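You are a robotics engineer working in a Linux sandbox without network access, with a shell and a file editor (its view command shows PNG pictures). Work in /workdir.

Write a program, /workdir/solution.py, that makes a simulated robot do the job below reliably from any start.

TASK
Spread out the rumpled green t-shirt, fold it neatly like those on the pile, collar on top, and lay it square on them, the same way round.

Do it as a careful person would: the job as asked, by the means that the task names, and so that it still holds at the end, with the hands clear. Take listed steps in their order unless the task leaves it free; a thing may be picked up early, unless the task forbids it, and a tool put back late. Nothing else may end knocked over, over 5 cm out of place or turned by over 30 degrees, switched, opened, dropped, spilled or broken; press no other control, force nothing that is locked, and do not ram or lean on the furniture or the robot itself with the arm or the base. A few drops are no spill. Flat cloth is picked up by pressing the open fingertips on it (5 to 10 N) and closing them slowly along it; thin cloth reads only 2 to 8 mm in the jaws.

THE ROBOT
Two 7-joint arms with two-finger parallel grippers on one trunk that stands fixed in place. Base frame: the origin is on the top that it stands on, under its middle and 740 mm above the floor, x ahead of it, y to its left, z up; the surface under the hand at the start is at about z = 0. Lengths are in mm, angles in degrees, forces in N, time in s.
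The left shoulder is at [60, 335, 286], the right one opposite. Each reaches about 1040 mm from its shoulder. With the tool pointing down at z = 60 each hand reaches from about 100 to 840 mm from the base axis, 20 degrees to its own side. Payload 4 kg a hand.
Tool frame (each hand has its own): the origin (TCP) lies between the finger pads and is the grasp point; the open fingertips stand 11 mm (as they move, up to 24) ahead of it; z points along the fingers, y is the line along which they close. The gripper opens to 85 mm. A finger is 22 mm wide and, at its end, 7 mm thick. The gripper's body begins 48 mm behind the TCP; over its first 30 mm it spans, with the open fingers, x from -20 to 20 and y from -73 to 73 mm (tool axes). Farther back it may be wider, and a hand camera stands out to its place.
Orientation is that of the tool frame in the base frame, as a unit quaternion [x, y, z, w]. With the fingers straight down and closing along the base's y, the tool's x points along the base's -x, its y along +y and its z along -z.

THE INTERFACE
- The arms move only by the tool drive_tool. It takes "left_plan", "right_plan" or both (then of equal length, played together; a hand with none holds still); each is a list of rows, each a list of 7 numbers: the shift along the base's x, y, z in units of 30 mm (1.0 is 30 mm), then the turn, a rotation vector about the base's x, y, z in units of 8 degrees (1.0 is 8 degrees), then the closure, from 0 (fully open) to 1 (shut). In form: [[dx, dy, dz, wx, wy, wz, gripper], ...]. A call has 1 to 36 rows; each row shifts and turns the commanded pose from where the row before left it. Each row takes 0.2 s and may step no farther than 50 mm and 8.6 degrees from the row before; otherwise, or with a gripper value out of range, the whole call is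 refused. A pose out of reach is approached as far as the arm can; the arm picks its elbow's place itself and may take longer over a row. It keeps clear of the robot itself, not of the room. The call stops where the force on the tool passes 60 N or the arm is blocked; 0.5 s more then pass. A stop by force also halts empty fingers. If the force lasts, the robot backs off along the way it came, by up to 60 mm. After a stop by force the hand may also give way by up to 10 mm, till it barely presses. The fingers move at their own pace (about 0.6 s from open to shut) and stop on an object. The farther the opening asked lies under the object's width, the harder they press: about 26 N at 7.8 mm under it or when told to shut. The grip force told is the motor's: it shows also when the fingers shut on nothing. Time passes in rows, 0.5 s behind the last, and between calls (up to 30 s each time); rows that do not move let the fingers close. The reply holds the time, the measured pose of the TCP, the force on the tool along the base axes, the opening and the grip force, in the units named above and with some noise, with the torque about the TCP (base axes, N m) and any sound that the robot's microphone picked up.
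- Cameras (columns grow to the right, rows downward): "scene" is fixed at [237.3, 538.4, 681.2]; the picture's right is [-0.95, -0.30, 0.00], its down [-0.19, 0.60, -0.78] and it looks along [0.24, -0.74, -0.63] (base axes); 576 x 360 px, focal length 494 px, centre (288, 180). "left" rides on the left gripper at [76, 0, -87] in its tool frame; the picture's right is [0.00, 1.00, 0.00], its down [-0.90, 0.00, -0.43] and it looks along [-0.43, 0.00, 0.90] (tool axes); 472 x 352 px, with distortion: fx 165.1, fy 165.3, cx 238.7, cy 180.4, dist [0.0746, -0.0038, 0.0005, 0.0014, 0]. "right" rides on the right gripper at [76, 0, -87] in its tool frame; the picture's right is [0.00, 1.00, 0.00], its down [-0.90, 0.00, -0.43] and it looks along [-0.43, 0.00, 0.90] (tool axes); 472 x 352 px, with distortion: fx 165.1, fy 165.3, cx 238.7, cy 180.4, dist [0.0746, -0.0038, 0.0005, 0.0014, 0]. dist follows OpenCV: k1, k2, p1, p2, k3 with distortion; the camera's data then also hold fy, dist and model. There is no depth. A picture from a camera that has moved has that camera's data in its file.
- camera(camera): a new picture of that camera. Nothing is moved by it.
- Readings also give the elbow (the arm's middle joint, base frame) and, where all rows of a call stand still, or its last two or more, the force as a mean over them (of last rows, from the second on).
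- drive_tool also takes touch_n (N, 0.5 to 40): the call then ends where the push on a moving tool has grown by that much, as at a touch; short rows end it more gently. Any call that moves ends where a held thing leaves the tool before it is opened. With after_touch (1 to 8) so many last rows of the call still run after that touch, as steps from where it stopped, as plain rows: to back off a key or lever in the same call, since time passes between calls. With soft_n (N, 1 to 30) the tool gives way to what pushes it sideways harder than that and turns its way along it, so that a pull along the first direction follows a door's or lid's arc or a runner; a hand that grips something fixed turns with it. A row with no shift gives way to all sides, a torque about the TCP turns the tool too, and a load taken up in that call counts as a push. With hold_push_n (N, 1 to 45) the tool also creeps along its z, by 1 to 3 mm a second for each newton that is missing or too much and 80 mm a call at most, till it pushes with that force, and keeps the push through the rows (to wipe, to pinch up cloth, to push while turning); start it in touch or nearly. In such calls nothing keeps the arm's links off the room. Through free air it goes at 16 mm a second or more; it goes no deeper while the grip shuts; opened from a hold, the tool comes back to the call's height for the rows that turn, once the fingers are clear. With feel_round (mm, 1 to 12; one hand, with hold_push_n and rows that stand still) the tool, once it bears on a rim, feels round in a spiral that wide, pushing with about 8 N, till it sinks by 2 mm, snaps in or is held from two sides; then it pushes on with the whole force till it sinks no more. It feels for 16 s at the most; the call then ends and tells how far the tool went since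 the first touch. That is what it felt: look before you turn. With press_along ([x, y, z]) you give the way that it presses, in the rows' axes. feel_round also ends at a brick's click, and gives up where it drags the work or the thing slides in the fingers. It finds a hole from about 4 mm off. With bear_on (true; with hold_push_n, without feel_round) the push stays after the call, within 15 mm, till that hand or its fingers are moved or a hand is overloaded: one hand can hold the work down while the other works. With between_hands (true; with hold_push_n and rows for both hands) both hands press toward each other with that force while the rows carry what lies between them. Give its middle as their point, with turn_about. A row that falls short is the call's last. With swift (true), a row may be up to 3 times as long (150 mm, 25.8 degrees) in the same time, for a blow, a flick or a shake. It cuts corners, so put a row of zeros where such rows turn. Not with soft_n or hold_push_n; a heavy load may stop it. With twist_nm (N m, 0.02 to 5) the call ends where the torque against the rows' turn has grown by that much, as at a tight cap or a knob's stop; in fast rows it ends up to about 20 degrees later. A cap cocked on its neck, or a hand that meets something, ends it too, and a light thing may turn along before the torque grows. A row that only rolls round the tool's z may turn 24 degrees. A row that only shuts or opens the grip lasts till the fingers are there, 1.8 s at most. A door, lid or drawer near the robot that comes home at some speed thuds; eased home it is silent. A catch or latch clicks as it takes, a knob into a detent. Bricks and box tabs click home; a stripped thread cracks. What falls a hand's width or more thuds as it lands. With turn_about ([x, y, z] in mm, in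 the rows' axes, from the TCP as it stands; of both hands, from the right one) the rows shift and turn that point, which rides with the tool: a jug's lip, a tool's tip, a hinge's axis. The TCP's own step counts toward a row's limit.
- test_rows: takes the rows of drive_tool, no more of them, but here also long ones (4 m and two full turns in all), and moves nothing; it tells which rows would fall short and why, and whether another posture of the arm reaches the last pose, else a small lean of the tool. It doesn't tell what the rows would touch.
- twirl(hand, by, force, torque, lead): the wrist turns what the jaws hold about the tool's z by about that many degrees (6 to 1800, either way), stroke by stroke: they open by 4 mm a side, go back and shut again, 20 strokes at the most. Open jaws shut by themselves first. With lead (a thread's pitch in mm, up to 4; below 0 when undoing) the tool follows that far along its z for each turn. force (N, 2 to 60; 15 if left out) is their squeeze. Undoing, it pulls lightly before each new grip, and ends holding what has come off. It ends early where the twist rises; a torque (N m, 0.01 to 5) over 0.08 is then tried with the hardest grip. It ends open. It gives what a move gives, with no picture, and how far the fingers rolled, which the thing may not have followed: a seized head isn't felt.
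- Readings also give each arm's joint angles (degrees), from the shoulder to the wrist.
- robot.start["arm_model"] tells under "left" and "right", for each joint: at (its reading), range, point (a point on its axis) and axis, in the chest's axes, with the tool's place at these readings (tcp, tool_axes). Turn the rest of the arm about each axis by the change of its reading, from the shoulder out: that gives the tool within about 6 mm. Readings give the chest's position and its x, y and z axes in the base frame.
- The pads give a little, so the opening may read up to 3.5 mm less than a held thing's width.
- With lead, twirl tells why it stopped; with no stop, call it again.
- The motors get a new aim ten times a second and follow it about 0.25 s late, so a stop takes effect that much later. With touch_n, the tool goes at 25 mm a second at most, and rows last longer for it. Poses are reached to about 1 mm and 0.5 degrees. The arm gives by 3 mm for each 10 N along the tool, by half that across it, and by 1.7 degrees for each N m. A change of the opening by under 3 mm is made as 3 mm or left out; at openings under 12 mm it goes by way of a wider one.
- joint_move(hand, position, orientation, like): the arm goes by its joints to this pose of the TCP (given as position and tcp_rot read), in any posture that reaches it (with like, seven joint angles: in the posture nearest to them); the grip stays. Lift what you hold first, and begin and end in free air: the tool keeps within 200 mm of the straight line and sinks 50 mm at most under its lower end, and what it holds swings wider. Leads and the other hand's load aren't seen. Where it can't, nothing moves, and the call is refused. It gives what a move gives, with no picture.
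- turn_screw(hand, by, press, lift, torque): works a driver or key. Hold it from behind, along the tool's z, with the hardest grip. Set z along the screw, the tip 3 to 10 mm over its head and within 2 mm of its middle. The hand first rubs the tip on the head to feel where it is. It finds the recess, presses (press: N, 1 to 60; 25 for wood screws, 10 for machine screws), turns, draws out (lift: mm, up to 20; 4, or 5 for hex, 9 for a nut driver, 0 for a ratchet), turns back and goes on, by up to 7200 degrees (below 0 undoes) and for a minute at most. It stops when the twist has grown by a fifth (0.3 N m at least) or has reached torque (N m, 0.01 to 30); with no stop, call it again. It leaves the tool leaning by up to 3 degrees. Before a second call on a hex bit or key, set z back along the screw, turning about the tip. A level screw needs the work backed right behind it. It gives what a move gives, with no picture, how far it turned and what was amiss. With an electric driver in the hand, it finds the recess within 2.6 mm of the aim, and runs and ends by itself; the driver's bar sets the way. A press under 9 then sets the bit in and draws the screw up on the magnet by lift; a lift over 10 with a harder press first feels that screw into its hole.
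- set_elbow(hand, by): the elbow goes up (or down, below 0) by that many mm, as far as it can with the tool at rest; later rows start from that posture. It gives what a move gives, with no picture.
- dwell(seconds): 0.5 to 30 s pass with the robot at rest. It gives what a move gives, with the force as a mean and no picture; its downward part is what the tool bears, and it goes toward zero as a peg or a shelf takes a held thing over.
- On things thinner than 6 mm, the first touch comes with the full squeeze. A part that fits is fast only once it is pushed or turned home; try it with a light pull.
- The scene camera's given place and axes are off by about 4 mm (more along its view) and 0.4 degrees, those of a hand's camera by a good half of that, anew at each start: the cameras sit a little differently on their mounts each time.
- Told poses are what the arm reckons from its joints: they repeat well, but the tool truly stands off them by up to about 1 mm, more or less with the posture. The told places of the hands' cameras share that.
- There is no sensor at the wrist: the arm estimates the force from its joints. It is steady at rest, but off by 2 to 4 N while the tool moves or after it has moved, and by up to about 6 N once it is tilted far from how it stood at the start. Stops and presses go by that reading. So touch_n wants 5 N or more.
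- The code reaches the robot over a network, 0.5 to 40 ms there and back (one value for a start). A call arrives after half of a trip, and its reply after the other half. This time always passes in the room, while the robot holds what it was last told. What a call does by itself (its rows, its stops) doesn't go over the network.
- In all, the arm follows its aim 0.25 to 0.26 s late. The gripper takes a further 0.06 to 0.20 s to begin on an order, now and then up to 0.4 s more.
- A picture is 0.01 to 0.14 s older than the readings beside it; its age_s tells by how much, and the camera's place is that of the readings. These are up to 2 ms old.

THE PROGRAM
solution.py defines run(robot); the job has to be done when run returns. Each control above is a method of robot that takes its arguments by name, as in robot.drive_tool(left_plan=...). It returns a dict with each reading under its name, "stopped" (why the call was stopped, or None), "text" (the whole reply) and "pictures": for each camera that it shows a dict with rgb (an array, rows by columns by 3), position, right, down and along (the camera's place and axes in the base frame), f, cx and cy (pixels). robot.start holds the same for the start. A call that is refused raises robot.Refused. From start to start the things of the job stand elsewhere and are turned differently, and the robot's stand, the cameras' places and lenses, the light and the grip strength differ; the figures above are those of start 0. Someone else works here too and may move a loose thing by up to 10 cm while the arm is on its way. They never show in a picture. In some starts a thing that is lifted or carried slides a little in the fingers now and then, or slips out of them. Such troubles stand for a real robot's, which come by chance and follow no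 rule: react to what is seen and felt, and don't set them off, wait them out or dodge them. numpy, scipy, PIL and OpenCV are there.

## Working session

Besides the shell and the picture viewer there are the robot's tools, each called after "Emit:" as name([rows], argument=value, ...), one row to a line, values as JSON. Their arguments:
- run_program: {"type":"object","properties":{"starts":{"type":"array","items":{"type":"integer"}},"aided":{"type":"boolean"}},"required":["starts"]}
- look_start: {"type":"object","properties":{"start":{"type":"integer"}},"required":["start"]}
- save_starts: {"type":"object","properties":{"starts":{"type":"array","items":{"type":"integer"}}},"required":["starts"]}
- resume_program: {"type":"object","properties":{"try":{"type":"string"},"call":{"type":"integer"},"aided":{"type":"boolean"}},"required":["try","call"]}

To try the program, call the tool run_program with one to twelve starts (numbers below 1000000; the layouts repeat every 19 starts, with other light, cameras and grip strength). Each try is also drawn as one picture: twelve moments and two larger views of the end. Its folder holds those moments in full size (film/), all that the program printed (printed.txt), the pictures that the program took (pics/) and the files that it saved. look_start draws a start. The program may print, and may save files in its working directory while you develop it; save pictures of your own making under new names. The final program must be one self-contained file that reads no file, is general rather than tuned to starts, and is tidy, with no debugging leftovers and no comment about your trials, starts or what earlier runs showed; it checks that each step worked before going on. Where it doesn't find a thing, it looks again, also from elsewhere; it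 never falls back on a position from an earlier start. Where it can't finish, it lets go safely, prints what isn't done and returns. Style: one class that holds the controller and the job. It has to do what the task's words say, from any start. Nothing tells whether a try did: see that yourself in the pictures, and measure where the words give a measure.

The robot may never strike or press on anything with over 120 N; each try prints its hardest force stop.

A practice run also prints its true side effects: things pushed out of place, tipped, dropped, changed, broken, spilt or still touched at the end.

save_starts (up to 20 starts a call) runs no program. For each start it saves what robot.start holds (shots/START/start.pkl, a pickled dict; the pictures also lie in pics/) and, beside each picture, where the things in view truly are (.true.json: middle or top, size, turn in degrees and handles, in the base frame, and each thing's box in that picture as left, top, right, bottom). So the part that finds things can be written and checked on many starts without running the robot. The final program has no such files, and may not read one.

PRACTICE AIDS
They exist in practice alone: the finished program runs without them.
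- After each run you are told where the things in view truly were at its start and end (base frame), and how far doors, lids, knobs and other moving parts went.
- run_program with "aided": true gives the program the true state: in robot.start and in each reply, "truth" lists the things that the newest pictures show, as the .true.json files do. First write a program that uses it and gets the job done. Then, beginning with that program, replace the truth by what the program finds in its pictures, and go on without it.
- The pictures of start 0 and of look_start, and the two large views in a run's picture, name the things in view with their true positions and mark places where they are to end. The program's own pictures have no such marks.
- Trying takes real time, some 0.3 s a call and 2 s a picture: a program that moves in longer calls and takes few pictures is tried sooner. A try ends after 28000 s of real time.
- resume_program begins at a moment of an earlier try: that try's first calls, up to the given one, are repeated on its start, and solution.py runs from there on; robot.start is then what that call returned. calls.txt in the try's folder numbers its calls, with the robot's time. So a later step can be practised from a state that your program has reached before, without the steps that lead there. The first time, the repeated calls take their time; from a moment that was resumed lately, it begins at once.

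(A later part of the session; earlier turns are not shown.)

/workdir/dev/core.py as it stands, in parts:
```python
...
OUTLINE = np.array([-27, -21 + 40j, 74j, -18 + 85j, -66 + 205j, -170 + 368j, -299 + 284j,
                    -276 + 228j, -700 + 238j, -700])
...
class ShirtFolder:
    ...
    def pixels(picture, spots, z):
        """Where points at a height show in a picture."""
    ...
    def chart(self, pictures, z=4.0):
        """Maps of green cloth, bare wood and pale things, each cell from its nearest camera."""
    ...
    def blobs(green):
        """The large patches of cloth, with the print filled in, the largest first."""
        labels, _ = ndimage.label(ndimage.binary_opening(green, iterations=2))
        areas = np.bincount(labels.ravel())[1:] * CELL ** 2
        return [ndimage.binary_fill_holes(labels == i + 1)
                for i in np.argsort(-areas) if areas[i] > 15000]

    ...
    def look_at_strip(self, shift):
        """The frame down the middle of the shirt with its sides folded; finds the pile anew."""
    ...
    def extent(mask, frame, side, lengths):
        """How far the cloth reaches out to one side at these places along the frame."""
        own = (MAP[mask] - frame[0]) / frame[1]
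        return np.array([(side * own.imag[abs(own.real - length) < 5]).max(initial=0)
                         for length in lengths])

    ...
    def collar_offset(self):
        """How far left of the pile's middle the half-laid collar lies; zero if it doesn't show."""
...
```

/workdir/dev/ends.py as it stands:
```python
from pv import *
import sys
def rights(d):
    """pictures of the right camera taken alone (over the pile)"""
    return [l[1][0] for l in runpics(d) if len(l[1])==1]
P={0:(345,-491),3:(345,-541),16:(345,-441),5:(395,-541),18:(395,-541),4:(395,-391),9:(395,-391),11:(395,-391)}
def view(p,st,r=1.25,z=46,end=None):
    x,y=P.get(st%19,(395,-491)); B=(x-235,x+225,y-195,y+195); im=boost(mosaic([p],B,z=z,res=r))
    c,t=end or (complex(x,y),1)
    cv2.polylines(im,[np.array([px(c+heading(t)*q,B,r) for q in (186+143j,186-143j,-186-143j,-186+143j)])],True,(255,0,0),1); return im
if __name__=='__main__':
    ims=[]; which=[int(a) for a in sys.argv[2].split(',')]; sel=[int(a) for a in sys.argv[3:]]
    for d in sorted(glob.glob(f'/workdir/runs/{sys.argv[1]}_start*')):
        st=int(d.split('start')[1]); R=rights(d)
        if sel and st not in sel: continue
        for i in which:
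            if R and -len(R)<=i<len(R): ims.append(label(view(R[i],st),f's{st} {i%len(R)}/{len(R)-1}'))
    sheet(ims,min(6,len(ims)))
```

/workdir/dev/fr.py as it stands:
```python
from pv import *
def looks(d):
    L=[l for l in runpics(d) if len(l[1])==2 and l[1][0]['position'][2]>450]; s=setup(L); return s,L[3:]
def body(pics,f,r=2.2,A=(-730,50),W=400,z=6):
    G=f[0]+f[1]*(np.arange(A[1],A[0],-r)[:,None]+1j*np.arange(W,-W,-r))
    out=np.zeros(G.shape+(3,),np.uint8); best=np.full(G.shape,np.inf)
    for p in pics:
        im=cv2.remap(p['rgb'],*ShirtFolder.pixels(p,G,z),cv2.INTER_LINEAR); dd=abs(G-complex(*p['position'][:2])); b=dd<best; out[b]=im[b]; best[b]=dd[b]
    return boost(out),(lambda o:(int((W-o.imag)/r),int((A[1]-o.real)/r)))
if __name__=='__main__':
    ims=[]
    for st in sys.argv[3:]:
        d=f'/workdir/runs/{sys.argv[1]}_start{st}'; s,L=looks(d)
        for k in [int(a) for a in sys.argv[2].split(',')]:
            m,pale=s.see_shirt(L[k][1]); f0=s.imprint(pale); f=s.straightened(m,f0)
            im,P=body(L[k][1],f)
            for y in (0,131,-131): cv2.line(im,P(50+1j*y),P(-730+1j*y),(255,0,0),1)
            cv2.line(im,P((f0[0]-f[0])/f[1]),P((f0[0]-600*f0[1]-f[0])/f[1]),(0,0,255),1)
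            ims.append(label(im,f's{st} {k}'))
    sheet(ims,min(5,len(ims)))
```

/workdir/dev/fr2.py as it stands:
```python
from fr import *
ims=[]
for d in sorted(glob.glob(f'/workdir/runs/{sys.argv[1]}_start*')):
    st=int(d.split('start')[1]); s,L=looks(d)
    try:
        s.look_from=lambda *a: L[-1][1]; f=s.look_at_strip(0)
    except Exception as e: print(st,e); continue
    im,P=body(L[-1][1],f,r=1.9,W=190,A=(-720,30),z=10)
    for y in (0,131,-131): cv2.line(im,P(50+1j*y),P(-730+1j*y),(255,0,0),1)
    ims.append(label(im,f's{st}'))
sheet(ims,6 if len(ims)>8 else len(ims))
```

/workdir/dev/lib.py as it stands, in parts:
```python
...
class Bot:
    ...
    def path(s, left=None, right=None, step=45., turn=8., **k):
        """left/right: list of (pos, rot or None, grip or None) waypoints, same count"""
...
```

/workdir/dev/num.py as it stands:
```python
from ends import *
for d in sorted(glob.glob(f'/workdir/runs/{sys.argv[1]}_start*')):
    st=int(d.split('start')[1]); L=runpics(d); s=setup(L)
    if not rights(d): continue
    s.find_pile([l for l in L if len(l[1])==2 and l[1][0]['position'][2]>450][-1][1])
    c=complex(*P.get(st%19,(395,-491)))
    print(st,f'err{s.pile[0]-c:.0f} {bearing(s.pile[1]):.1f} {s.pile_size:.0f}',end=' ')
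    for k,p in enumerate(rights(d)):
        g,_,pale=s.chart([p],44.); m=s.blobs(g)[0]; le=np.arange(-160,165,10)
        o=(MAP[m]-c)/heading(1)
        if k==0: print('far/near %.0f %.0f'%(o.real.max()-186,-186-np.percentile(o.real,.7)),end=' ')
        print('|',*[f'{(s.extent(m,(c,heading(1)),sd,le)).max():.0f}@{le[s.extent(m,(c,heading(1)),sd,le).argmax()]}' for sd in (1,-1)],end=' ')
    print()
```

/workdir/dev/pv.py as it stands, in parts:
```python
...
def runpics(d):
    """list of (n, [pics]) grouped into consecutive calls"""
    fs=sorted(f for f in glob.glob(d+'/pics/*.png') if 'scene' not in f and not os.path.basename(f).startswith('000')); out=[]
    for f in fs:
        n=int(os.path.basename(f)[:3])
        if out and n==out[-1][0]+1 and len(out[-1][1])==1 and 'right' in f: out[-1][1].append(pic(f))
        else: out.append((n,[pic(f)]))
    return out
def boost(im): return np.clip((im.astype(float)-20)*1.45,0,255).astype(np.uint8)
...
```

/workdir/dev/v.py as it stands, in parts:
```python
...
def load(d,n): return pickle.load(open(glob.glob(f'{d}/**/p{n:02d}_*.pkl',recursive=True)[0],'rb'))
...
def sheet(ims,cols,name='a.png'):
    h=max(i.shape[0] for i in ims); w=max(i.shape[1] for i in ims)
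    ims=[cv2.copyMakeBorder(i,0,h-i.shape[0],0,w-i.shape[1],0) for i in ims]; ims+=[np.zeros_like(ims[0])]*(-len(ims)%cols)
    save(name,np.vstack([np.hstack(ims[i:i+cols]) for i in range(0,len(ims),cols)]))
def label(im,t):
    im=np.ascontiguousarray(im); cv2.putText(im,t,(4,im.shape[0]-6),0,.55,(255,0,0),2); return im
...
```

Emit:
run_program(starts=[342,343,344,345,346,347,348,349,350,351,352,353])

```text
start 342: the program ran to its end; ended at 177 s after 91 calls; force stops 0; side effects: none; picture: runs/060_start342/film.png
truly, at the start (base frame, mm): green t-shirt middle [368.0, 57.0, 9.0], its own corners (two of the hem, then the upper outer ends) [[257.0, -39.0, 10.0], [419.0, -54.0, 38.0], [339.0, -225.0, 1.0], [268.0, 67.0, 7.0]], the middle of its top edge [598.0, 60.0, 2.0], 39% lying open; folded green t-shirt middle [345.0, -491.0, 29.0], turned -89.0 degrees; folded green t-shirt middle [363.0, -498.0, 9.0], turned -91.0 degrees
truly, at the end (base frame, mm): green t-shirt middle [328.0, -488.0, 53.0], its own corners (two of the hem, then the upper outer ends) [[438.0, -393.0, 47.0], [453.0, -526.0, 51.0], [431.0, -533.0, 58.0], [422.0, -467.0, 56.0]], the middle of its top edge [518.0, -483.0, 41.0], 30% lying open
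Left side untidy, right side untidy.
Left side sleeve in, right side open.
Left side open, right side open.
Left side folded, right side open.
Left side folded, right side folded.
The shirt lies folded on the pile.

start 343: the program ran to its end; ended at 165 s after 81 calls; force stops 0; side effects: none; picture: runs/060_start343/film.png
truly, at the start (base frame, mm): green t-shirt middle [357.0, -19.0, 9.0], its own corners (two of the hem, then the upper outer ends) [[294.0, -151.0, 10.0], [449.0, -99.0, 38.0], [445.0, -288.0, 1.0], [262.0, -50.0, 7.0]], the middle of its top edge [566.0, 78.0, 2.0], 39% lying open
truly, at the end (base frame, mm): green t-shirt middle [386.0, -492.0, 52.0], its own corners (two of the hem, then the upper outer ends) [[505.0, -426.0, 44.0], [495.0, -553.0, 44.0], [496.0, -531.0, 42.0], [477.0, -467.0, 46.0]], the middle of its top edge [578.0, -479.0, 41.0], 30% lying open
truly, parts that move: plant carton left top flap turns from 90 (shut) to 0 (open) degrees: 0 at the start, 0 to 0 on the way, 0 at the end; plant carton front top flap turns from 90 (shut) to 0 (open) degrees: 0 at the start, 0 to 0 on the way, 0 at the end; plant carton left wall turns from 90 (shut) to 0 (open) degrees: 2 at the start, 2 to 2 on the way, 2 at the end
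Left side untidy, right side untidy.
Left side open, right side open.
Left side folded, right side open.
Left side folded, right side folded.
The shirt lies folded on the pile.

start 344: the program ran to its end; ended at 166 s after 87 calls; force stops 0; side effects: none; picture: runs/060_start344/film.png
truly, at the start (base frame, mm): green t-shirt middle [388.0, 4.0, 9.0], its own corners (two of the hem, then the upper outer ends) [[342.0, -135.0, 10.0], [489.0, -65.0, 38.0], [507.0, -253.0, 1.0], [298.0, -38.0, 7.0]], the middle of its top edge [585.0, 124.0, 2.0], 39% lying open; folded green t-shirt middle [395.0, -491.0, 29.0], turned -89.0 degrees; folded green t-shirt middle [413.0, -498.0, 9.0], turned -91.0 degrees
truly, at the end (base frame, mm): green t-shirt middle [386.0, -496.0, 52.0], its own corners (two of the hem, then the upper outer ends) [[527.0, -421.0, 42.0], [488.0, -565.0, 49.0], [486.0, -537.0, 48.0], [481.0, -464.0, 46.0]], the middle of its top edge [579.0, -480.0, 40.0], 29% lying open; folded green t-shirt middle [395.0, -491.0, 29.0], turned -89.0 degrees; folded green t-shirt middle [413.0, -498.0, 9.0], turned -91.0 degrees
truly, parts that move: plant carton left top flap turns from 90 (shut) to 0 (open) degrees: 0 at the start, 0 to 0 on the way, 0 at the end; plant carton front top flap turns from 90 (shut) to 0 (open) degrees: 0 at the start, 0 to 0 on the way, 0 at the end; plant carton left wall turns from 90 (shut) to 0 (open) degrees: 2 at the start, 2 to 2 on the way, 2 at the end
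Left side untidy, right side untidy.
Left side sleeve in, right side open.
Left side open, right side open.
Left side folded, right side open.
Left side folded, right side folded.
The shirt lies folded on the pile.

start 345: the program ran to its end; ended at 183 s after 90 calls; force stops 0; side effects: none; picture: runs/060_start345/film.png
truly, at the start (base frame, mm): green t-shirt middle [306.0, -22.0, 9.0], its own corners (two of the hem, then the upper outer ends) [[229.0, -146.0, 10.0], [388.0, -112.0, 38.0], [363.0, -299.0, 1.0], [209.0, -42.0, 7.0]], the middle of its top edge [525.0, 50.0, 2.0], 39% lying open; folded green t-shirt middle [345.0, -541.0, 29.0], turned -89.0 degrees; folded green t-shirt middle [363.0, -548.0, 9.0], turned -91.0 degrees
truly, at the end (base frame, mm): green t-shirt middle [332.0, -537.0, 52.0], its own corners (two of the hem, then the upper outer ends) [[447.0, -467.0, 51.0], [446.0, -603.0, 44.0], [442.0, -555.0, 46.0], [434.0, -521.0, 45.0]], the middle of its top edge [531.0, -534.0, 41.0], 30% lying open
truly, parts that move: plant carton left top flap turns from 90 (shut) to 0 (open) degrees: 0 at the start, 0 to 0 on the way, 0 at the end; plant carton front top flap turns from 90 (shut) to 0 (open) degrees: 0 at the start, 0 to 0 on the way, 0 at the end
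Left side untidy, right side untidy.
Left side sleeve in, right side open.
Left side open, right side open.
Left side folded, right side open.
Left side folded, right side folded.
The shirt lies folded on the pile.

start 346: the program ran to its end; ended at 178 s after 92 calls; force stops 0; side effects: none; picture: runs/060_start346/film.png
truly, at the start (base frame, mm): green t-shirt middle [353.0, 100.0, 9.0], its own corners (two of the hem, then the upper outer ends) [[284.0, -29.0, 10.0], [441.0, 16.0, 38.0], [427.0, -173.0, 1.0], [257.0, 73.0, 7.0]], the middle of its top edge [567.0, 186.0, 2.0], 39% lying open; folded green t-shirt middle [395.0, -391.0, 29.0], turned -89.0 degrees; folded green t-shirt middle [413.0, -398.0, 9.0], turned -91.0 degrees
truly, at the end (base frame, mm): green t-shirt middle [385.0, -394.0, 53.0], its own corners (two of the hem, then the upper outer ends) [[488.0, -313.0, 48.0], [493.0, -460.0, 49.0], [491.0, -424.0, 41.0], [473.0, -332.0, 55.0]], the middle of its top edge [584.0, -383.0, 38.0], 31% lying open; folded green t-shirt middle [395.0, -391.0, 29.0], turned -89.0 degrees; folded green t-shirt middle [413.0, -398.0, 9.0], turned -91.0 degrees
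truly, parts that move: plant carton left top flap turns from 90 (shut) to 0 (open) degrees: 0 at the start, 0 to 0 on the way, 0 at the end; plant carton front top flap turns from 90 (shut) to 0 (open) degrees: 0 at the start, 0 to 0 on the way, 0 at the end; plant carton left wall turns from 90 (shut) to 0 (open) degrees: 2 at the start, 2 to 2 on the way, 2 at the end
Left side untidy, right side untidy.
Left side sleeve in, right side open.
Left side open, right side open.
Left side folded, right side open.
Left side folded, right side folded.
The shirt lies folded on the pile.

start 347: the program ran to its end; ended at 179 s after 87 calls; force stops 0; side effects: none; picture: runs/060_start347/film.png
truly, at the start (base frame, mm): green t-shirt middle [390.0, -33.0, 9.0], its own corners (two of the hem, then the upper outer ends) [[303.0, -150.0, 10.0], [465.0, -130.0, 38.0], [423.0, -314.0, 1.0], [291.0, -45.0, 7.0]], the middle of its top edge [615.0, 19.0, 2.0], 39% lying open; folded green t-shirt middle [395.0, -541.0, 29.0], turned -89.0 degrees; folded green t-shirt middle [413.0, -548.0, 9.0], turned -91.0 degrees
truly, at the end (base frame, mm): green t-shirt middle [380.0, -541.0, 54.0], its own corners (two of the hem, then the upper outer ends) [[490.0, -489.0, 50.0], [477.0, -610.0, 45.0], [495.0, -550.0, 41.0], [479.0, -511.0, 44.0]], the middle of its top edge [569.0, -526.0, 41.0], 29% lying open; folded green t-shirt middle [395.0, -541.0, 29.0], turned -89.0 degrees; folded green t-shirt middle [413.0, -548.0, 9.0], turned -91.0 degrees
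truly, parts that move: plant carton left top flap turns from 90 (shut) to 0 (open) degrees: 0 at the start, 0 to 0 on the way, 0 at the end; plant carton front top flap turns from 90 (shut) to 0 (open) degrees: 0 at the start, 0 to 0 on the way, 0 at the end; plant carton left wall turns from 90 (shut) to 0 (open) degrees: 2 at the start, 2 to 2 on the way, 2 at the end
Left side untidy, right side untidy.
Left side open, right side open.
Left side folded, right side open.
Left side folded, right side folded.
The shirt lies folded on the pile.

start 348: the program ran to its end; ended at 151 s after 75 calls; force stops 0; side effects: none; picture: runs/060_start348/film.png
truly, at the start (base frame, mm): green t-shirt middle [377.0, 4.0, 9.0], its own corners (two of the hem, then the upper outer ends) [[340.0, -137.0, 10.0], [483.0, -58.0, 38.0], [513.0, -244.0, 1.0], [290.0, -44.0, 7.0]], the middle of its top edge [566.0, 137.0, 2.0], 39% lying open; folded green t-shirt middle [395.0, -491.0, 29.0], turned -89.0 degrees; folded green t-shirt middle [413.0, -498.0, 9.0], turned -91.0 degrees
truly, at the end (base frame, mm): green t-shirt middle [381.0, -491.0, 53.0], its own corners (two of the hem, then the upper outer ends) [[507.0, -424.0, 49.0], [501.0, -553.0, 45.0], [473.0, -517.0, 45.0], [477.0, -448.0, 47.0]], the middle of its top edge [574.0, -477.0, 41.0], 29% lying open
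truly, parts that move: plant carton left top flap turns from 90 (shut) to 0 (open) degrees: 0 at the start, 0 to 0 on the way, 0 at the end; plant carton front top flap turns from 90 (shut) to 0 (open) degrees: 0 at the start, 0 to 0 on the way, 0 at the end
Left side untidy, right side untidy.
Left side open, right side open.
Left side folded, right side open.
Left side folded, right side folded.
The shirt lies folded on the pile.

start 349: the program ran to its end; ended at 155 s after 78 calls; force stops 0; side effects: none; picture: runs/060_start349/film.png
truly, at the start (base frame, mm): green t-shirt middle [379.0, 38.0, 9.0], its own corners (two of the hem, then the upper outer ends) [[282.0, -72.0, 10.0], [445.0, -65.0, 38.0], [388.0, -245.0, 1.0], [279.0, 34.0, 7.0]], the middle of its top edge [607.0, 72.0, 2.0], 39% lying open; folded green t-shirt middle [395.0, -491.0, 29.0], turned -89.0 degrees; folded green t-shirt middle [413.0, -498.0, 9.0], turned -91.0 degrees
truly, at the end (base frame, mm): green t-shirt middle [388.0, -489.0, 53.0], its own corners (two of the hem, then the upper outer ends) [[510.0, -414.0, 45.0], [522.0, -549.0, 44.0], [466.0, -509.0, 50.0], [489.0, -447.0, 48.0]], the middle of its top edge [570.0, -484.0, 41.0], 29% lying open; folded green t-shirt middle [395.0, -491.0, 29.0], turned -89.0 degrees; folded green t-shirt middle [413.0, -498.0, 9.0], turned -91.0 degrees
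Left side untidy, right side untidy.
Left side sleeve in, right side open.
Left side open, right side open.
Left side folded, right side open.
Left side folded, right side folded.
The shirt lies folded on the pile.

start 350: the program ran to its end; ended at 146 s after 74 calls; force stops 0; side effects: none; picture: runs/060_start350/film.png
truly, at the start (base frame, mm): green t-shirt middle [356.0, 41.0, 9.0], its own corners (two of the hem, then the upper outer ends) [[294.0, -92.0, 10.0], [449.0, -38.0, 38.0], [446.0, -227.0, 1.0], [261.0, 9.0, 7.0]], the middle of its top edge [564.0, 140.0, 2.0], 39% lying open; folded green t-shirt middle [395.0, -491.0, 29.0], turned -89.0 degrees; folded green t-shirt middle [413.0, -498.0, 9.0], turned -91.0 degrees
truly, at the end (base frame, mm): green t-shirt middle [377.0, -492.0, 54.0], its own corners (two of the hem, then the upper outer ends) [[478.0, -423.0, 59.0], [494.0, -561.0, 47.0], [470.0, -519.0, 59.0], [477.0, -424.0, 53.0]], the middle of its top edge [562.0, -482.0, 41.0], 28% lying open
truly, parts that move: plant carton left top flap turns from 90 (shut) to 0 (open) degrees: 0 at the start, 0 to 0 on the way, 0 at the end; plant carton front top flap turns from 90 (shut) to 0 (open) degrees: 0 at the start, 0 to 0 on the way, 0 at the end; plant carton left wall turns from 90 (shut) to 0 (open) degrees: 2 at the start, 2 to 2 on the way, 2 at the end
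Left side untidy, right side untidy.
Left side open, right side open.
Left side folded, right side open.
Left side folded, right side folded.
The shirt lies folded on the pile.

start 351: the program ran to its end; ended at 171 s after 80 calls; force stops 0; side effects: none; picture: runs/060_start351/film.png
truly, at the start (base frame, mm): green t-shirt middle [406.0, 117.0, 9.0], its own corners (two of the hem, then the upper outer ends) [[323.0, -4.0, 10.0], [484.0, 23.0, 38.0], [450.0, -163.0, 1.0], [307.0, 101.0, 7.0]], the middle of its top edge [628.0, 178.0, 2.0], 39% lying open
truly, at the end (base frame, mm): green t-shirt middle [365.0, -385.0, 53.0], its own corners (two of the hem, then the upper outer ends) [[472.0, -317.0, 53.0], [483.0, -429.0, 43.0], [479.0, -428.0, 50.0], [438.0, -359.0, 44.0]], the middle of its top edge [549.0, -336.0, 41.0], 28% lying open; folded green t-shirt middle [394.0, -392.0, 29.0], turned -89.0 degrees; folded green t-shirt middle [413.0, -398.0, 9.0], turned -92.0 degrees
Left side untidy, right side untidy.
Left side sleeve in, right side open.
Left side open, right side open.
Left side folded, right side open.
Left side folded, right side folded.
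Not done with the shirt: it reaches over the edge of the pile; its collar is out of place; it lies askew.

start 352: the program ran to its end; ended at 148 s after 82 calls; force stops 0; side effects: none; picture: runs/060_start352/film.png
truly, at the start (base frame, mm): green t-shirt middle [402.0, 8.0, 9.0], its own corners (two of the hem, then the upper outer ends) [[371.0, -136.0, 10.0], [510.0, -50.0, 38.0], [548.0, -235.0, 1.0], [317.0, -44.0, 7.0]], the middle of its top edge [585.0, 148.0, 2.0], 39% lying open; folded green t-shirt middle [395.0, -491.0, 29.0], turned -89.0 degrees; folded green t-shirt middle [413.0, -498.0, 9.0], turned -91.0 degrees
truly, at the end (base frame, mm): green t-shirt middle [390.0, -486.0, 53.0], its own corners (two of the hem, then the upper outer ends) [[489.0, -421.0, 49.0], [501.0, -529.0, 45.0], [494.0, -527.0, 57.0], [474.0, -455.0, 55.0]], the middle of its top edge [581.0, -480.0, 41.0], 30% lying open
Left side untidy, right side untidy.
Left side sleeve in, right side open.
Left side open, right side open.
Left side folded, right side open.
Left side folded, right side folded.
The shirt lies folded on the pile.

start 353: the program ran to its end; ended at 172 s after 75 calls; force stops 0; side effects: none; picture: runs/060_start353/film.png
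truly, at the start (base frame, mm): green t-shirt middle [410.0, 139.0, 9.0], its own corners (two of the hem, then the upper outer ends) [[324.0, 20.0, 10.0], [486.0, 44.0, 38.0], [448.0, -141.0, 1.0], [311.0, 125.0, 7.0]], the middle of its top edge [633.0, 197.0, 2.0], 39% lying open; folded green t-shirt middle [395.0, -391.0, 29.0], turned -89.0 degrees; folded green t-shirt middle [413.0, -398.0, 9.0], turned -91.0 degrees
truly, at the end (base frame, mm): green t-shirt middle [367.0, -389.0, 54.0], its own corners (two of the hem, then the upper outer ends) [[488.0, -299.0, 43.0], [475.0, -458.0, 42.0], [466.0, -398.0, 40.0], [450.0, -370.0, 45.0]], the middle of its top edge [558.0, -368.0, 41.0], 29% lying open; folded green t-shirt middle [413.0, -398.0, 9.0], turned -91.0 degrees
Left side untidy, right side untidy.
Left side open, right side open.
Left side folded, right side open.
Left side folded, right side folded.
The shirt lies folded on the pile.
```

```bash
cd /workdir/dev; cp core.py core_060.py; sed -i 's/if len(l\[1\])==1\]/if len(l[1])==1 and l[1][0]["position"][2]>450]/' ends.py; python num.py 060; python ends.py 060 -1; cp a.png /tmp/e1.png; python fr2.py 060
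```

```text
342 err-2-1j 1.8 360+281j far/near 4 10 | 168@80 151@-110 | 155@100 152@-150 
343 err-5+4j 1.7 355+278j far/near 5 -3 | 159@100 148@80 | 152@70 141@20 
344 err-1-4j 1.3 354+279j far/near 12 -9 | 140@90 157@90 | 140@90 153@90 
345 err-2+5j 1.5 359+280j far/near 6 4 | 172@90 149@110 | 156@70 140@70 
346 err-2-1j 1.4 357+279j far/near 16 -3 | 150@60 159@100 | 150@60 151@20 
347 err-2-1j 1.4 355+279j far/near 2 1 | 156@70 165@100 | 146@80 151@100 
348 err-2-1j 1.1 357+281j far/near 10 -3 | 153@120 153@100 | 148@80 151@90 
349 err-2+0j 1.1 354+280j far/near 6 -11 | 148@60 150@80 
350 err-7-2j 1.5 354+278j far/near -10 6 | 142@50 154@50 | 142@40 150@40 
351 err-6-2j 1.7 355+278j far/near -7 22 | 163@110 143@-100 | 142@-40 143@-90 
352 err-2+2j 1.0 357+281j far/near 12 -11 | 158@70 147@90 | 148@-80 147@90 
353 err-7-1j 1.5 354+279j far/near -14 16 | 152@40 150@80 | 143@110 150@80 
```

View /tmp/e1.png

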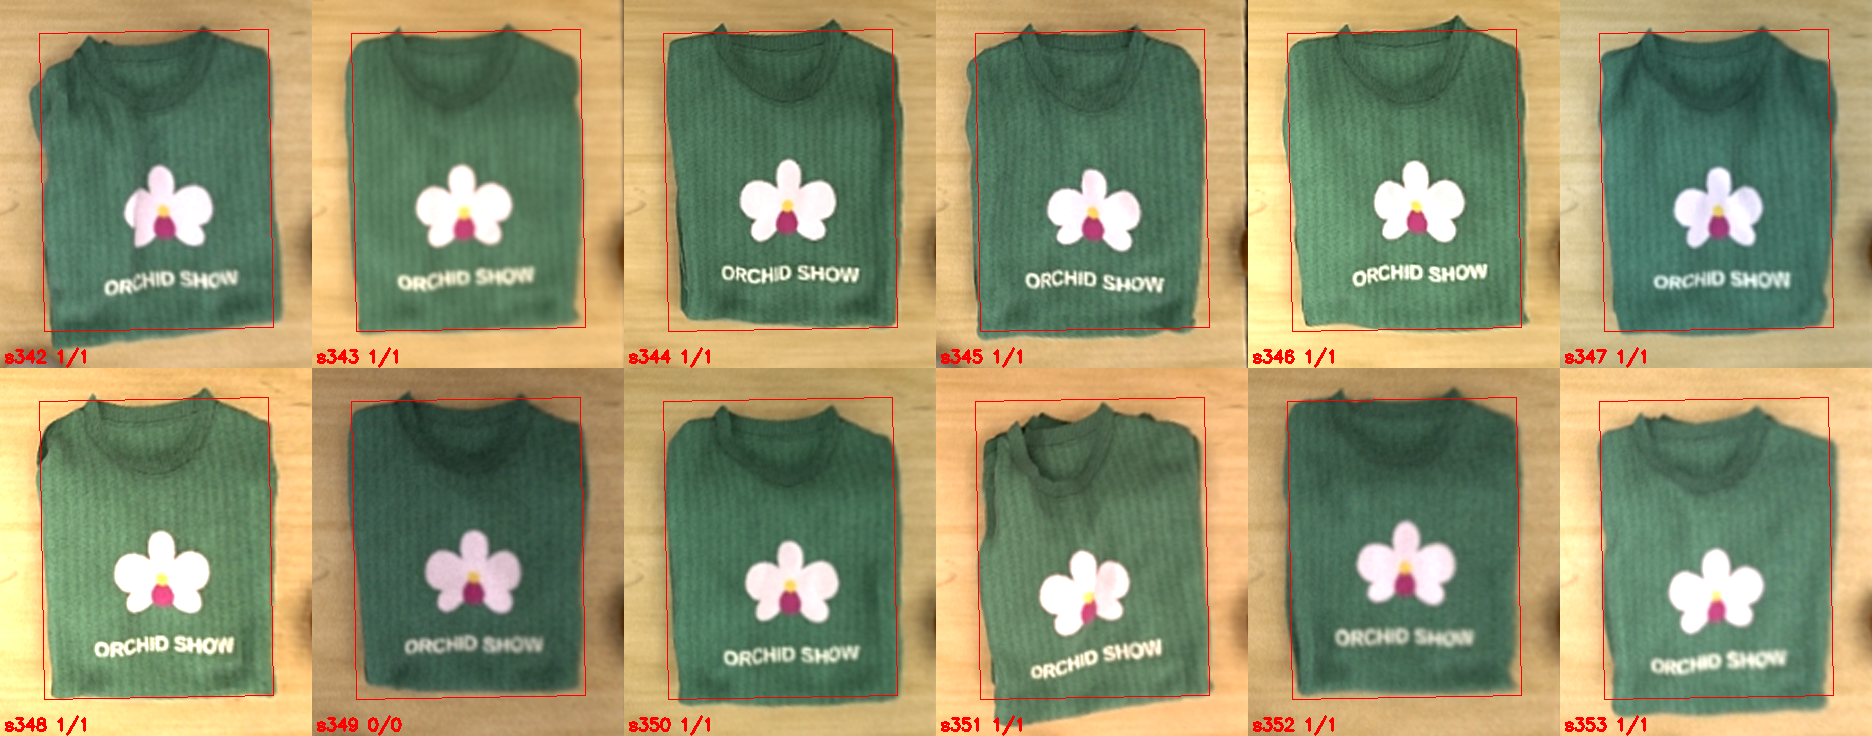

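View /workdir/dev/a.png

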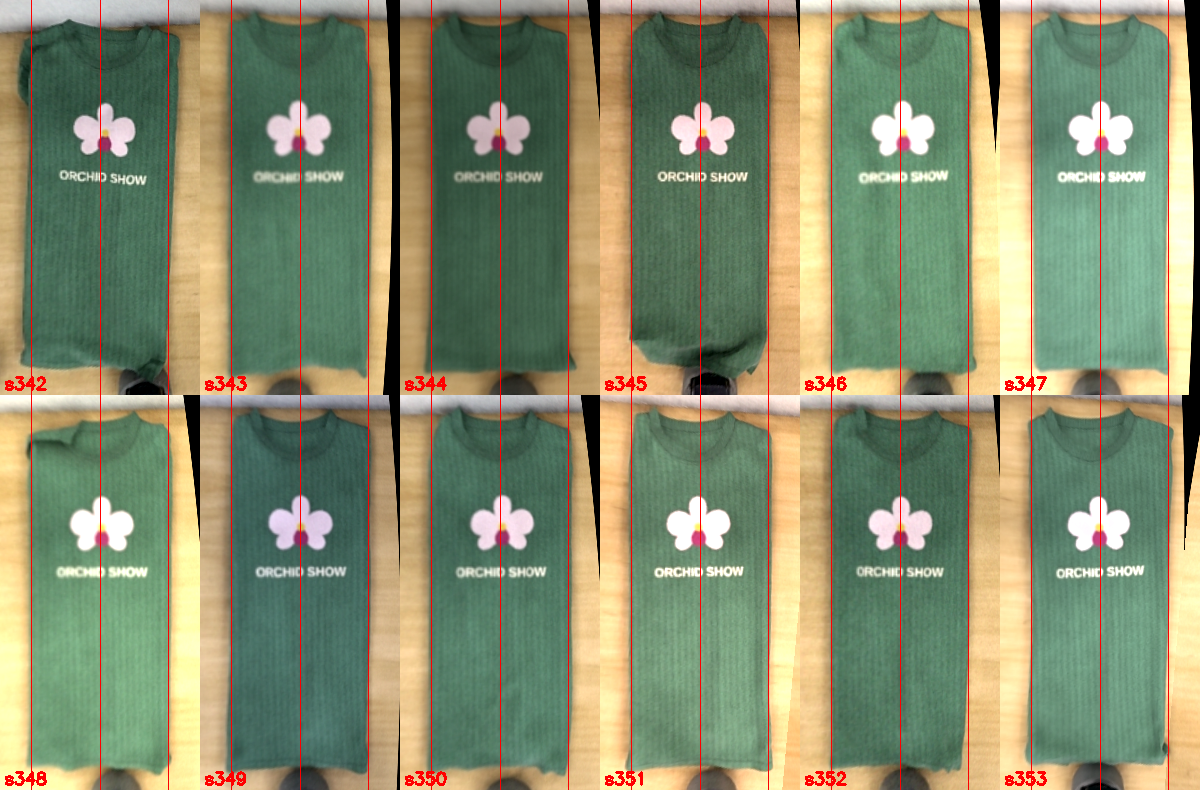

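```bash
cd /workdir/dev; cat > hl2.py <<'EOF'
from fr import *
ims=[]
for d in sorted(glob.glob(f'/workdir/runs/{sys.argv[1]}_start*')):
    if sys.argv[2:] and d[-3:] not in sys.argv[2:]: continue
    s,L=looks(d); s.look_from=lambda *a: L[-1][1]; s.look_at_strip(0)
    H=[l for l in runpics(d) if len(l[1])==1 and l[1][0]['position'][2]<450]
    C=[l.split() for l in open(d+'/calls.txt')]; n0=L[-1][0]+1
    print(d[-3:],' '.join(c[3][0]+f'{float(c[1])-float(b[1]):.1f}' for b,c in zip(C,C[1:]) if n0<int(c[0])<=H[0][0]),end=' => ')
    for n,(p,) in H:
        s.photograph=lambda h:[p]; o=s.collar_offset(); print(o,end=' ')
        r=1.7; G=s.pile[0]+s.pile[1]*(np.arange(260,-20,-r)[:,None]+1j*np.arange(220,-220,-r))
        im=boost(cv2.remap(p['rgb'],*s.pixels(p,G,10.),cv2.INTER_LINEAR))
        cv2.line(im,(int((220-o)/r),0),(int((220-o)/r),25),(0,0,255),1); ims.append(label(im,d[-3:]))
    print()
sheet(ims,7)
EOF
python hl2.py 060
```

```text
342 d3.9 d2.9 d2.9 d3.3 c0.1 d2.8 d3.3 d0.9 d2.2 c0.0 => -23 -13 
343 d3.1 d4.1 d3.9 c0.0 d3.5 d2.7 d1.2 d2.7 d2.7 d1.7 d2.1 c0.0 => 16 7 
344 c0.0 d2.8 d2.7 d1.1 d2.3 c0.1 => 23 10 
345 d4.3 c0.0 d2.9 d3.3 d0.9 d2.7 d2.7 d0.9 d2.3 c0.0 => 28 12 
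346 c0.0 d2.8 d2.9 d0.9 d2.3 c0.0 => 20 4 
347 d4.7 d1.1 d4.8 c0.0 d4.7 d1.2 d4.7 d2.9 d2.8 d3.3 c0.0 d2.9 d2.9 d1.0 d2.7 d3.3 d0.9 => 42 15 
348 d2.8 d0.9 d2.7 d2.8 d0.9 d2.3 c0.0 => -9 
349  => 12 
350 c0.0 d3.0 d3.4 d1.1 d2.2 c0.0 => 5 
351 d2.9 d3.1 c0.0 d3.0 d3.3 d0.9 d2.2 c0.0 => 12 
352 d2.1 c0.0 => 12 
353 c0.0 d3.5 d1.1 d3.4 d2.9 d3.0 d3.7 c0.0 d2.8 d2.9 d1.6 d2.1 c0.1 => 22 40 
```

View /workdir/dev/a.png

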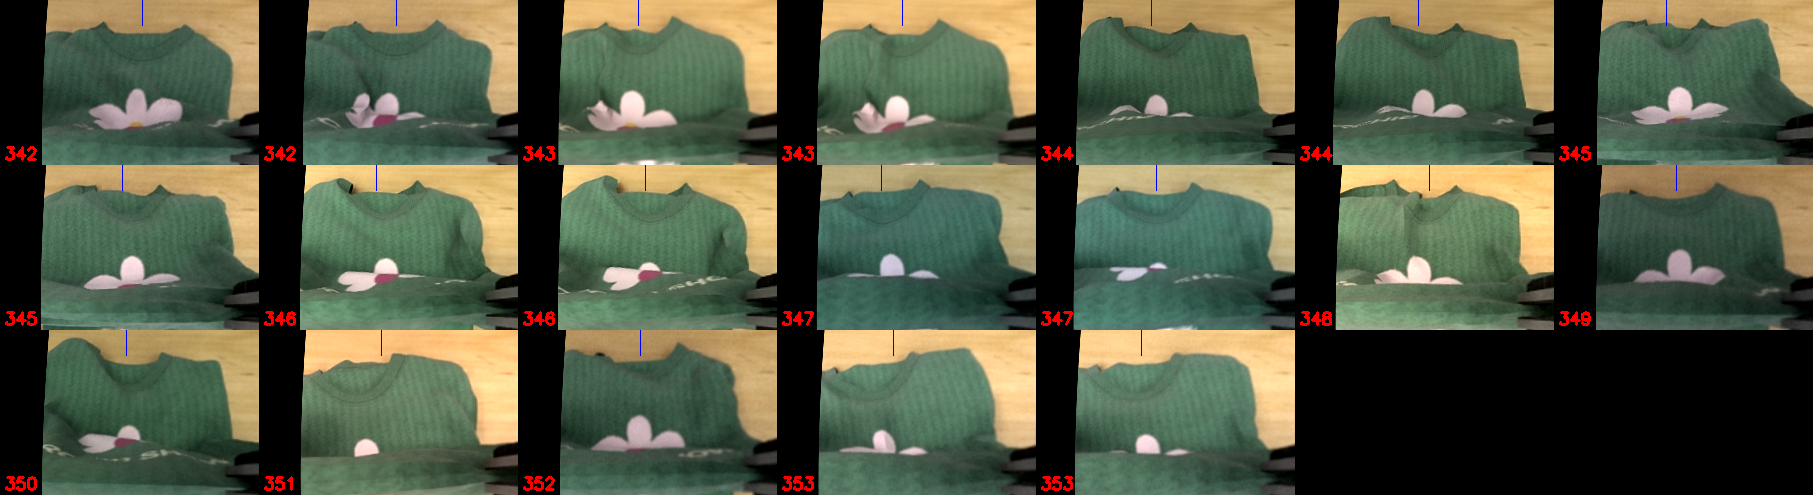

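```bash
cd /workdir/dev; for s in 351 353 342 346; do echo -n "$s: "; awk '{printf "%s%s:%s ", substr($4,1,1),$1,$2}' ../runs/060_start$s/calls.txt | tr ' ' '\n' | tail -38 | head -30 | tr '\n' ' '; echo; done
cat > band.py <<'EOF'
from fr import *
import re
def samples():
    f='/tmp/half.pkl'; S=pickle.load(open(f,'rb')) if os.path.exists(f) else {}
    for d in sorted(glob.glob('/workdir/runs/057_start*')+glob.glob('/workdir/runs/06*_start*')):
        if d in S: continue
        try: s,L=looks(d); s.look_from=lambda *a: L[-1][1]; s.look_at_strip(0)
        except Exception: S[d]=[]; continue
        H=[l[1][-1] for l in runpics(d) if l[1][0]['position'][2]<450]
        T=re.findall(r' H(-?\d+),(-?\d+),(-?\d+)',open(d+'/printed.txt').read())
        S[d]=[(d[-3:],s.pile,p,float(T[k][1]) if k<len(T) else np.nan) for k,p in enumerate(H)]
    pickle.dump(S,open(f,'wb')); return [x for v in S.values() for x in v]
if __name__=='__main__':
    ims=[]
    for st,pile,p,T in samples():
        r=2.; G=pile[0]+pile[1]*(np.arange(240,30,-r)[:,None]+1j*np.arange(160,-160,-r))
        g=np.log(cv2.remap(p['rgb'].astype(np.float32).sum(2),*ShirtFolder.pixels(p,G,45.),cv2.INTER_LINEAR)+1)
        g=cv2.GaussianBlur(g,(0,0),1); m=np.median(g[40:80,40:120])
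        ims.append(label(cv2.cvtColor(np.clip(128+(g-m)*400,0,255).astype(np.uint8),cv2.COLOR_GRAY2RGB),st))
    sheet(ims,10)
EOF
python band.py
```

```text
351: c43:96.7 t44:96.8 d45:101.5 d46:103.2 d47:106.1 d48:108.6 d49:110.7 d50:113.4 d51:117.8 c52:117.8 c53:117.8 d54:120.4 c55:120.4 c56:120.4 t57:120.6 d58:124.7 d59:126.4 d60:128.1 d61:131.6 d62:133.2 d63:134.9 d64:136.6 d65:138.3 d66:141.0 d67:144.9 d68:148.2 d69:149.3 d70:152.6 c71:152.6 d72:155.6 
353: d38:93.9 d39:96.0 d40:98.0 d41:102.5 c42:102.6 c43:102.6 d44:105.1 c45:105.2 c46:105.2 t47:105.4 d48:109.5 d49:111.3 d50:116.8 d51:118.4 d52:120.1 d53:121.8 d54:125.4 d55:129.4 d56:132.6 d57:133.8 d58:137.3 c59:137.3 d60:140.7 d61:141.8 d62:145.2 c63:145.2 d64:148.7 d65:149.8 d66:153.2 d67:156.1 
342: d54:93.5 d55:95.7 d56:104.0 d57:106.5 d58:108.7 d59:111.3 d60:115.0 c61:115.0 c62:115.0 d63:117.8 c64:117.8 c65:117.8 t66:118.0 t67:118.0 d68:121.7 d69:123.4 d70:126.9 d71:131.6 d72:135.5 d73:136.6 d74:140.5 c75:140.5 d76:144.5 d77:145.6 d78:149.5 c79:149.5 d80:153.7 d81:154.8 d82:158.7 d83:161.6 
346: c55:98.7 c56:98.7 t57:98.9 d58:103.4 d59:105.1 d60:112.6 d61:115.1 d62:117.4 d63:120.0 d64:123.7 c65:123.7 c66:123.7 d67:126.2 c68:126.2 c69:126.2 t70:126.4 d71:129.7 d72:131.4 d73:133.1 d74:136.8 d75:141.5 d76:145.7 d77:147.5 d78:150.8 c79:150.8 d80:154.7 d81:155.8 d82:159.3 c83:159.3 d84:162.2 
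```

View /workdir/dev/a.png

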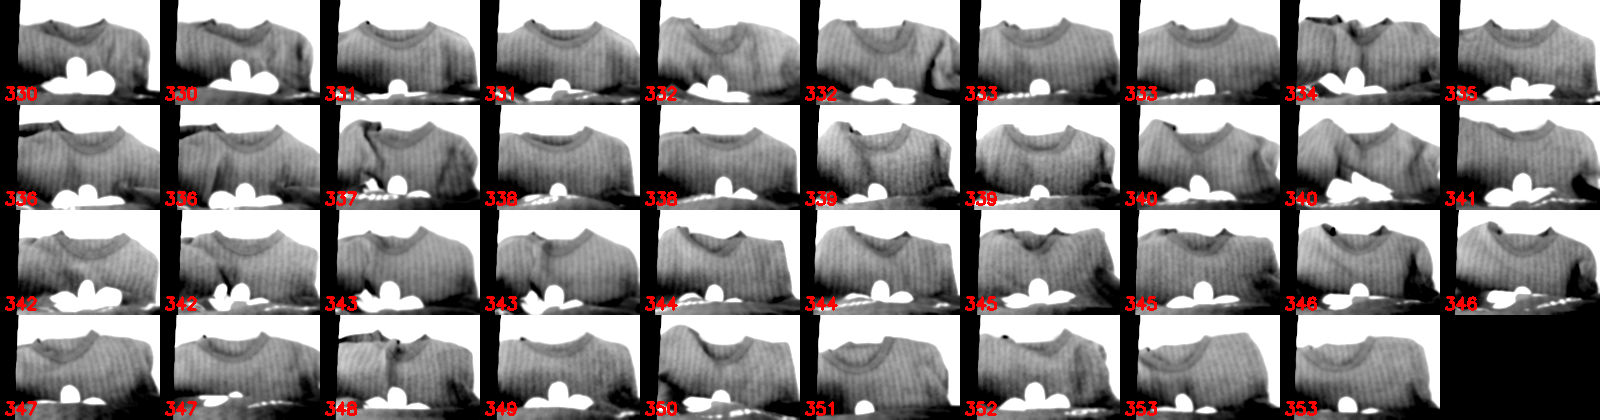

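```bash
cd /workdir/dev; cat > band2.py <<'EOF'
from band import *
def find(p,pile,z=42.,gap=18,W=54):
    along,across=np.arange(60,240,2.),np.arange(-150,151,2.)
    G=pile[0]+pile[1]*(along[:,None]+1j*across)
    rgb=cv2.remap(p['rgb'].astype(np.float32),*ShirtFolder.pixels(p,G,z),cv2.INTER_LINEAR)
    g=np.log(cv2.GaussianBlur(rgb.sum(2),(0,0),1.5)+1)
    k=gap//2
    a,b=np.roll(g,k,0)-g,np.roll(g,-k,0)-g
    dark=np.clip(np.minimum(a,b),-.05,.1)
    dark[:k]=dark[-k:]=0
    best=[]
    y=np.arange(-W,W+1,2.)
    for sag in (8,14,20,28,36,46):
        for tl in (-.2,-.1,0,.1,.2):
            rows=np.round((sag*(y/W)**2+tl*y)/2).astype(int)
            sc=np.mean([np.roll(dark,(-r,-int(c/2)),(0,1)) for r,c in zip(rows,y)],0)
            sub=sc[10:-20,W//2+5:-W//2-5]; i,j=np.unravel_index(sub.argmax(),sub.shape)
            best.append((sub[i,j],across[j+W//2+5],along[i+10],sag,tl))
    return max(best),dark
if __name__=='__main__':
    ims=[]; E=[]
    for st,pile,p,T in samples():
        (sc,y0,x0,sag,tl),dark=find(p,pile)
        r=2.; G=pile[0]+pile[1]*(np.arange(240,30,-r)[:,None]+1j*np.arange(160,-160,-r))
        im=boost(cv2.remap(p['rgb'],*ShirtFolder.pixels(p,G,42.),cv2.INTER_LINEAR))
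        for y in np.arange(-54,55,12): cv2.circle(im,(int((160-y0-y)/r),int((240-x0-sag*(y/54)**2-tl*y)/r)),1,(255,0,0),-1)
        ims.append(label(im,f'{st} {y0:.0f} {sc*1000:.0f}')); E.append(y0-T)
    E=np.array(E); print(E[:20],np.nanmean(E),np.nanstd(E)); sheet(ims,10)
EOF
python band2.py
```

```text
[ 66.  74.   2.  -7.  63. -14. -17. -19.  -8. -23. 100.  11. -12.  -4.
 -24. -18.   5.  60. -39.   8.] 10.2 38.47284756812264
```

View /workdir/dev/a.png

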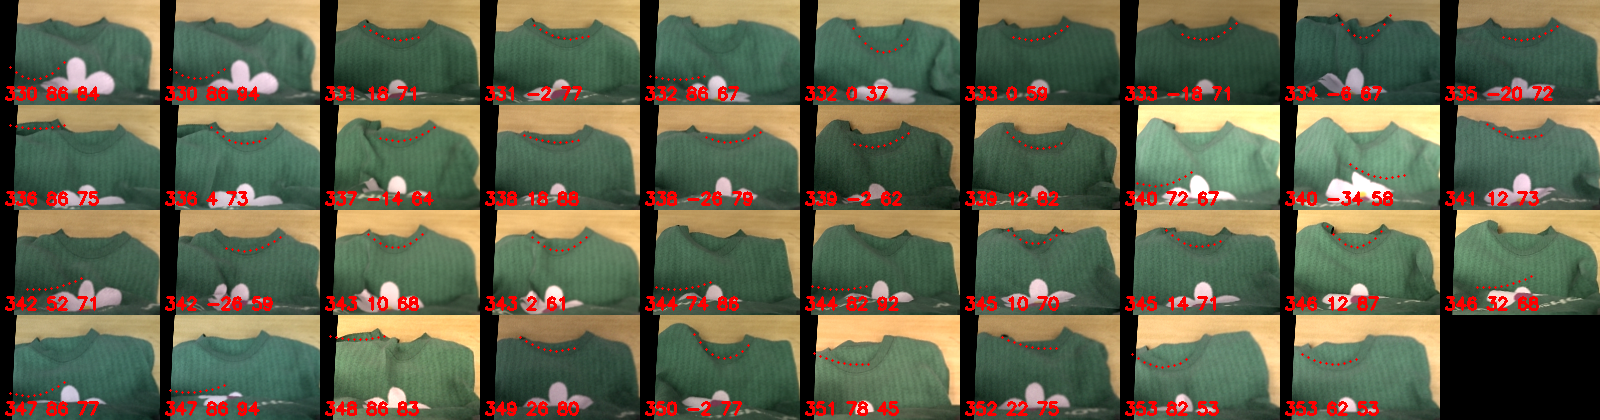

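```bash
cd /workdir/dev; cat > band3.py <<'EOF'
from band import *
from hl import neck
s=ShirtFolder(Fake)
OFF=np.arange(-70,71,2)
def bandscore(p,pile,z=35.,k=8,W=64,sags=(24,36,48,60),pw=2.):
    along,across=np.arange(90,240,2.),np.arange(-150,151,2.)
    G=pile[0]+pile[1]*(along[:,None]+1j*across)
    rgb=cv2.remap(p['rgb'].astype(np.float32),*ShirtFolder.pixels(p,G,z),cv2.INTER_LINEAR)
    g=np.log(cv2.GaussianBlur(rgb.sum(2),(0,0),1.2)+1)
    dark=np.clip(np.minimum(np.roll(g,k,0),np.roll(g,-k,0))-g,0,.08); dark[:k]=dark[-k:]=0
    y=np.arange(-W,W+1,2.); out=[]
    for o in OFF:
        b=0
        for sag in sags:
            rows=np.round((sag*abs(y/W)**pw-y*o/400)/2).astype(int); cols=((y+o+150)/2).astype(int)
            b=max(b,dark[np.clip(np.arange(8,55)[:,None]+rows,0,74),cols].mean(1).max())
        out.append(b)
    return np.array(out)
def outl(p,pile):
    m=s.blobs(s.chart([p],10.)[0])[0]; across=np.arange(-170,171,2.5); top=s.extent(m,(pile[0],pile[1]*1j),-1,across); c=[]
    for off in OFF:
        on=abs(across-off)<100; x=across[on]-off
        e=top[on]-np.interp(abs(x),OUTLINE[:5].imag,OUTLINE[:5].real); e-=np.polyval(np.polyfit(x,e,1),x)
        c.append(np.minimum(abs(e),12).mean())
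    return np.array(c)
if __name__=='__main__':
    S=samples(); O=[outl(p,pile) for st,pile,p,T in S]
    T=np.array([x[3] for x in S]); oo=np.array([OFF[o.argmin()] for o in O]); T[20:]=oo[20:]+3; T[35]=60; T[37]=62; T[38]=48
    print('outline',np.round(oo-T).astype(int).tolist())
    for kw in ({},{'k':10},{'W':56},{'W':72,'sags':(30,42,54,66,80)},{'W':72,'pw':2.6,'sags':(30,42,54,66,80)},{'z':25.}):
        B=[bandscore(p,pile,**kw) for st,pile,p,_ in S]
        for w in (0,.002,.005):
            e=np.array([OFF[(b-w*o).argmax()] for b,o in zip(B,O)])-T
            print(kw,w,f'{e.mean():.1f} {e.std():.1f} max{abs(e).max():.0f}',e[[35,37,38]], e.astype(int).tolist() if not kw else '')
EOF
python band3.py
```

```text
outline [-4, -8, -8, -11, 7, -4, 1, -1, -4, -3, 0, -3, 6, -12, -6, -2, -1, -2, -5, 0, -3, -3, -3, -3, -3, -3, -3, -3, -3, -3, -3, -3, -3, -3, -3, -48, -3, -40, -8]
{} 0 -5.1 21.0 max82 [-4.  4.  0.] [-20, -18, -16, -7, -21, -22, 3, 3, -10, -11, 82, 3, 2, -20, -12, -4, -7, -10, -17, -6, 5, 1, -9, -7, -19, -21, -21, -9, -15, -9, -11, -7, 75, -9, -21, -4, -13, 4, 0]
{} 0.002 -7.2 14.2 max67 [-14.  -6.  -2.] [-20, -18, -14, -7, -21, -22, 1, 3, -10, -11, 2, 3, 2, -20, -12, -4, -7, -10, -13, -4, 5, 1, -9, -7, -13, -17, -21, -9, -15, -9, -11, -5, 67, -7, -21, -14, -7, -6, -2]
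{} 0.005 -8.2 7.0 max22 [-14.  -8.  -2.] [-20, -16, -14, -7, -21, -22, 1, 3, -10, -7, 2, 3, 2, -18, -8, -4, -7, -10, -9, -4, 3, 1, -9, -7, -13, -11, -15, -7, -15, -9, -11, -5, -1, -5, -21, -14, -5, -8, -2]
{'k': 10} 0 -8.0 15.1 max77 [-18.   0.  -4.] 
{'k': 10} 0.002 -9.3 6.2 max23 [-18.  -6.  -4.] 
{'k': 10} 0.005 -8.5 6.0 max23 [-18.  -8.  -4.] 
{'W': 56} 0 -2.9 21.9 max84 [-14.   4.  -6.] 
{'W': 56} 0.002 -4.4 19.7 max77 [-14.  -8.  -6.] 
{'W': 56} 0.005 -7.0 6.4 max22 [-14.  -8.  -8.] 
{'W': 72, 'sags': (30, 42, 54, 66, 80)} 0 -5.7 21.1 max82 [-8. -2.  0.] 
{'W': 72, 'sags': (30, 42, 54, 66, 80)} 0.002 -7.6 14.4 max67 [-18.  -6.   0.] 
{'W': 72, 'sags': (30, 42, 54, 66, 80)} 0.005 -8.2 7.0 max21 [-18.  -8.  -2.] 
{'W': 72, 'pw': 2.6, 'sags': (30, 42, 54, 66, 80)} 0 -5.5 21.8 max84 [-2. -2. -2.] 
{'W': 72, 'pw': 2.6, 'sags': (30, 42, 54, 66, 80)} 0.002 -8.3 14.2 max63 [-22.  -6.  -2.] 
{'W': 72, 'pw': 2.6, 'sags': (30, 42, 54, 66, 80)} 0.005 -8.4 7.3 max22 [-22. -12.  -2.] 
{'z': 25.0} 0 -7.4 10.1 max23 [ 0.  8. 10.] 
{'z': 25.0} 0.002 -7.8 8.2 max22 [-12.   8.   0.] 
{'z': 25.0} 0.005 -7.5 6.9 max22 [-12. -10.  -8.] 
```

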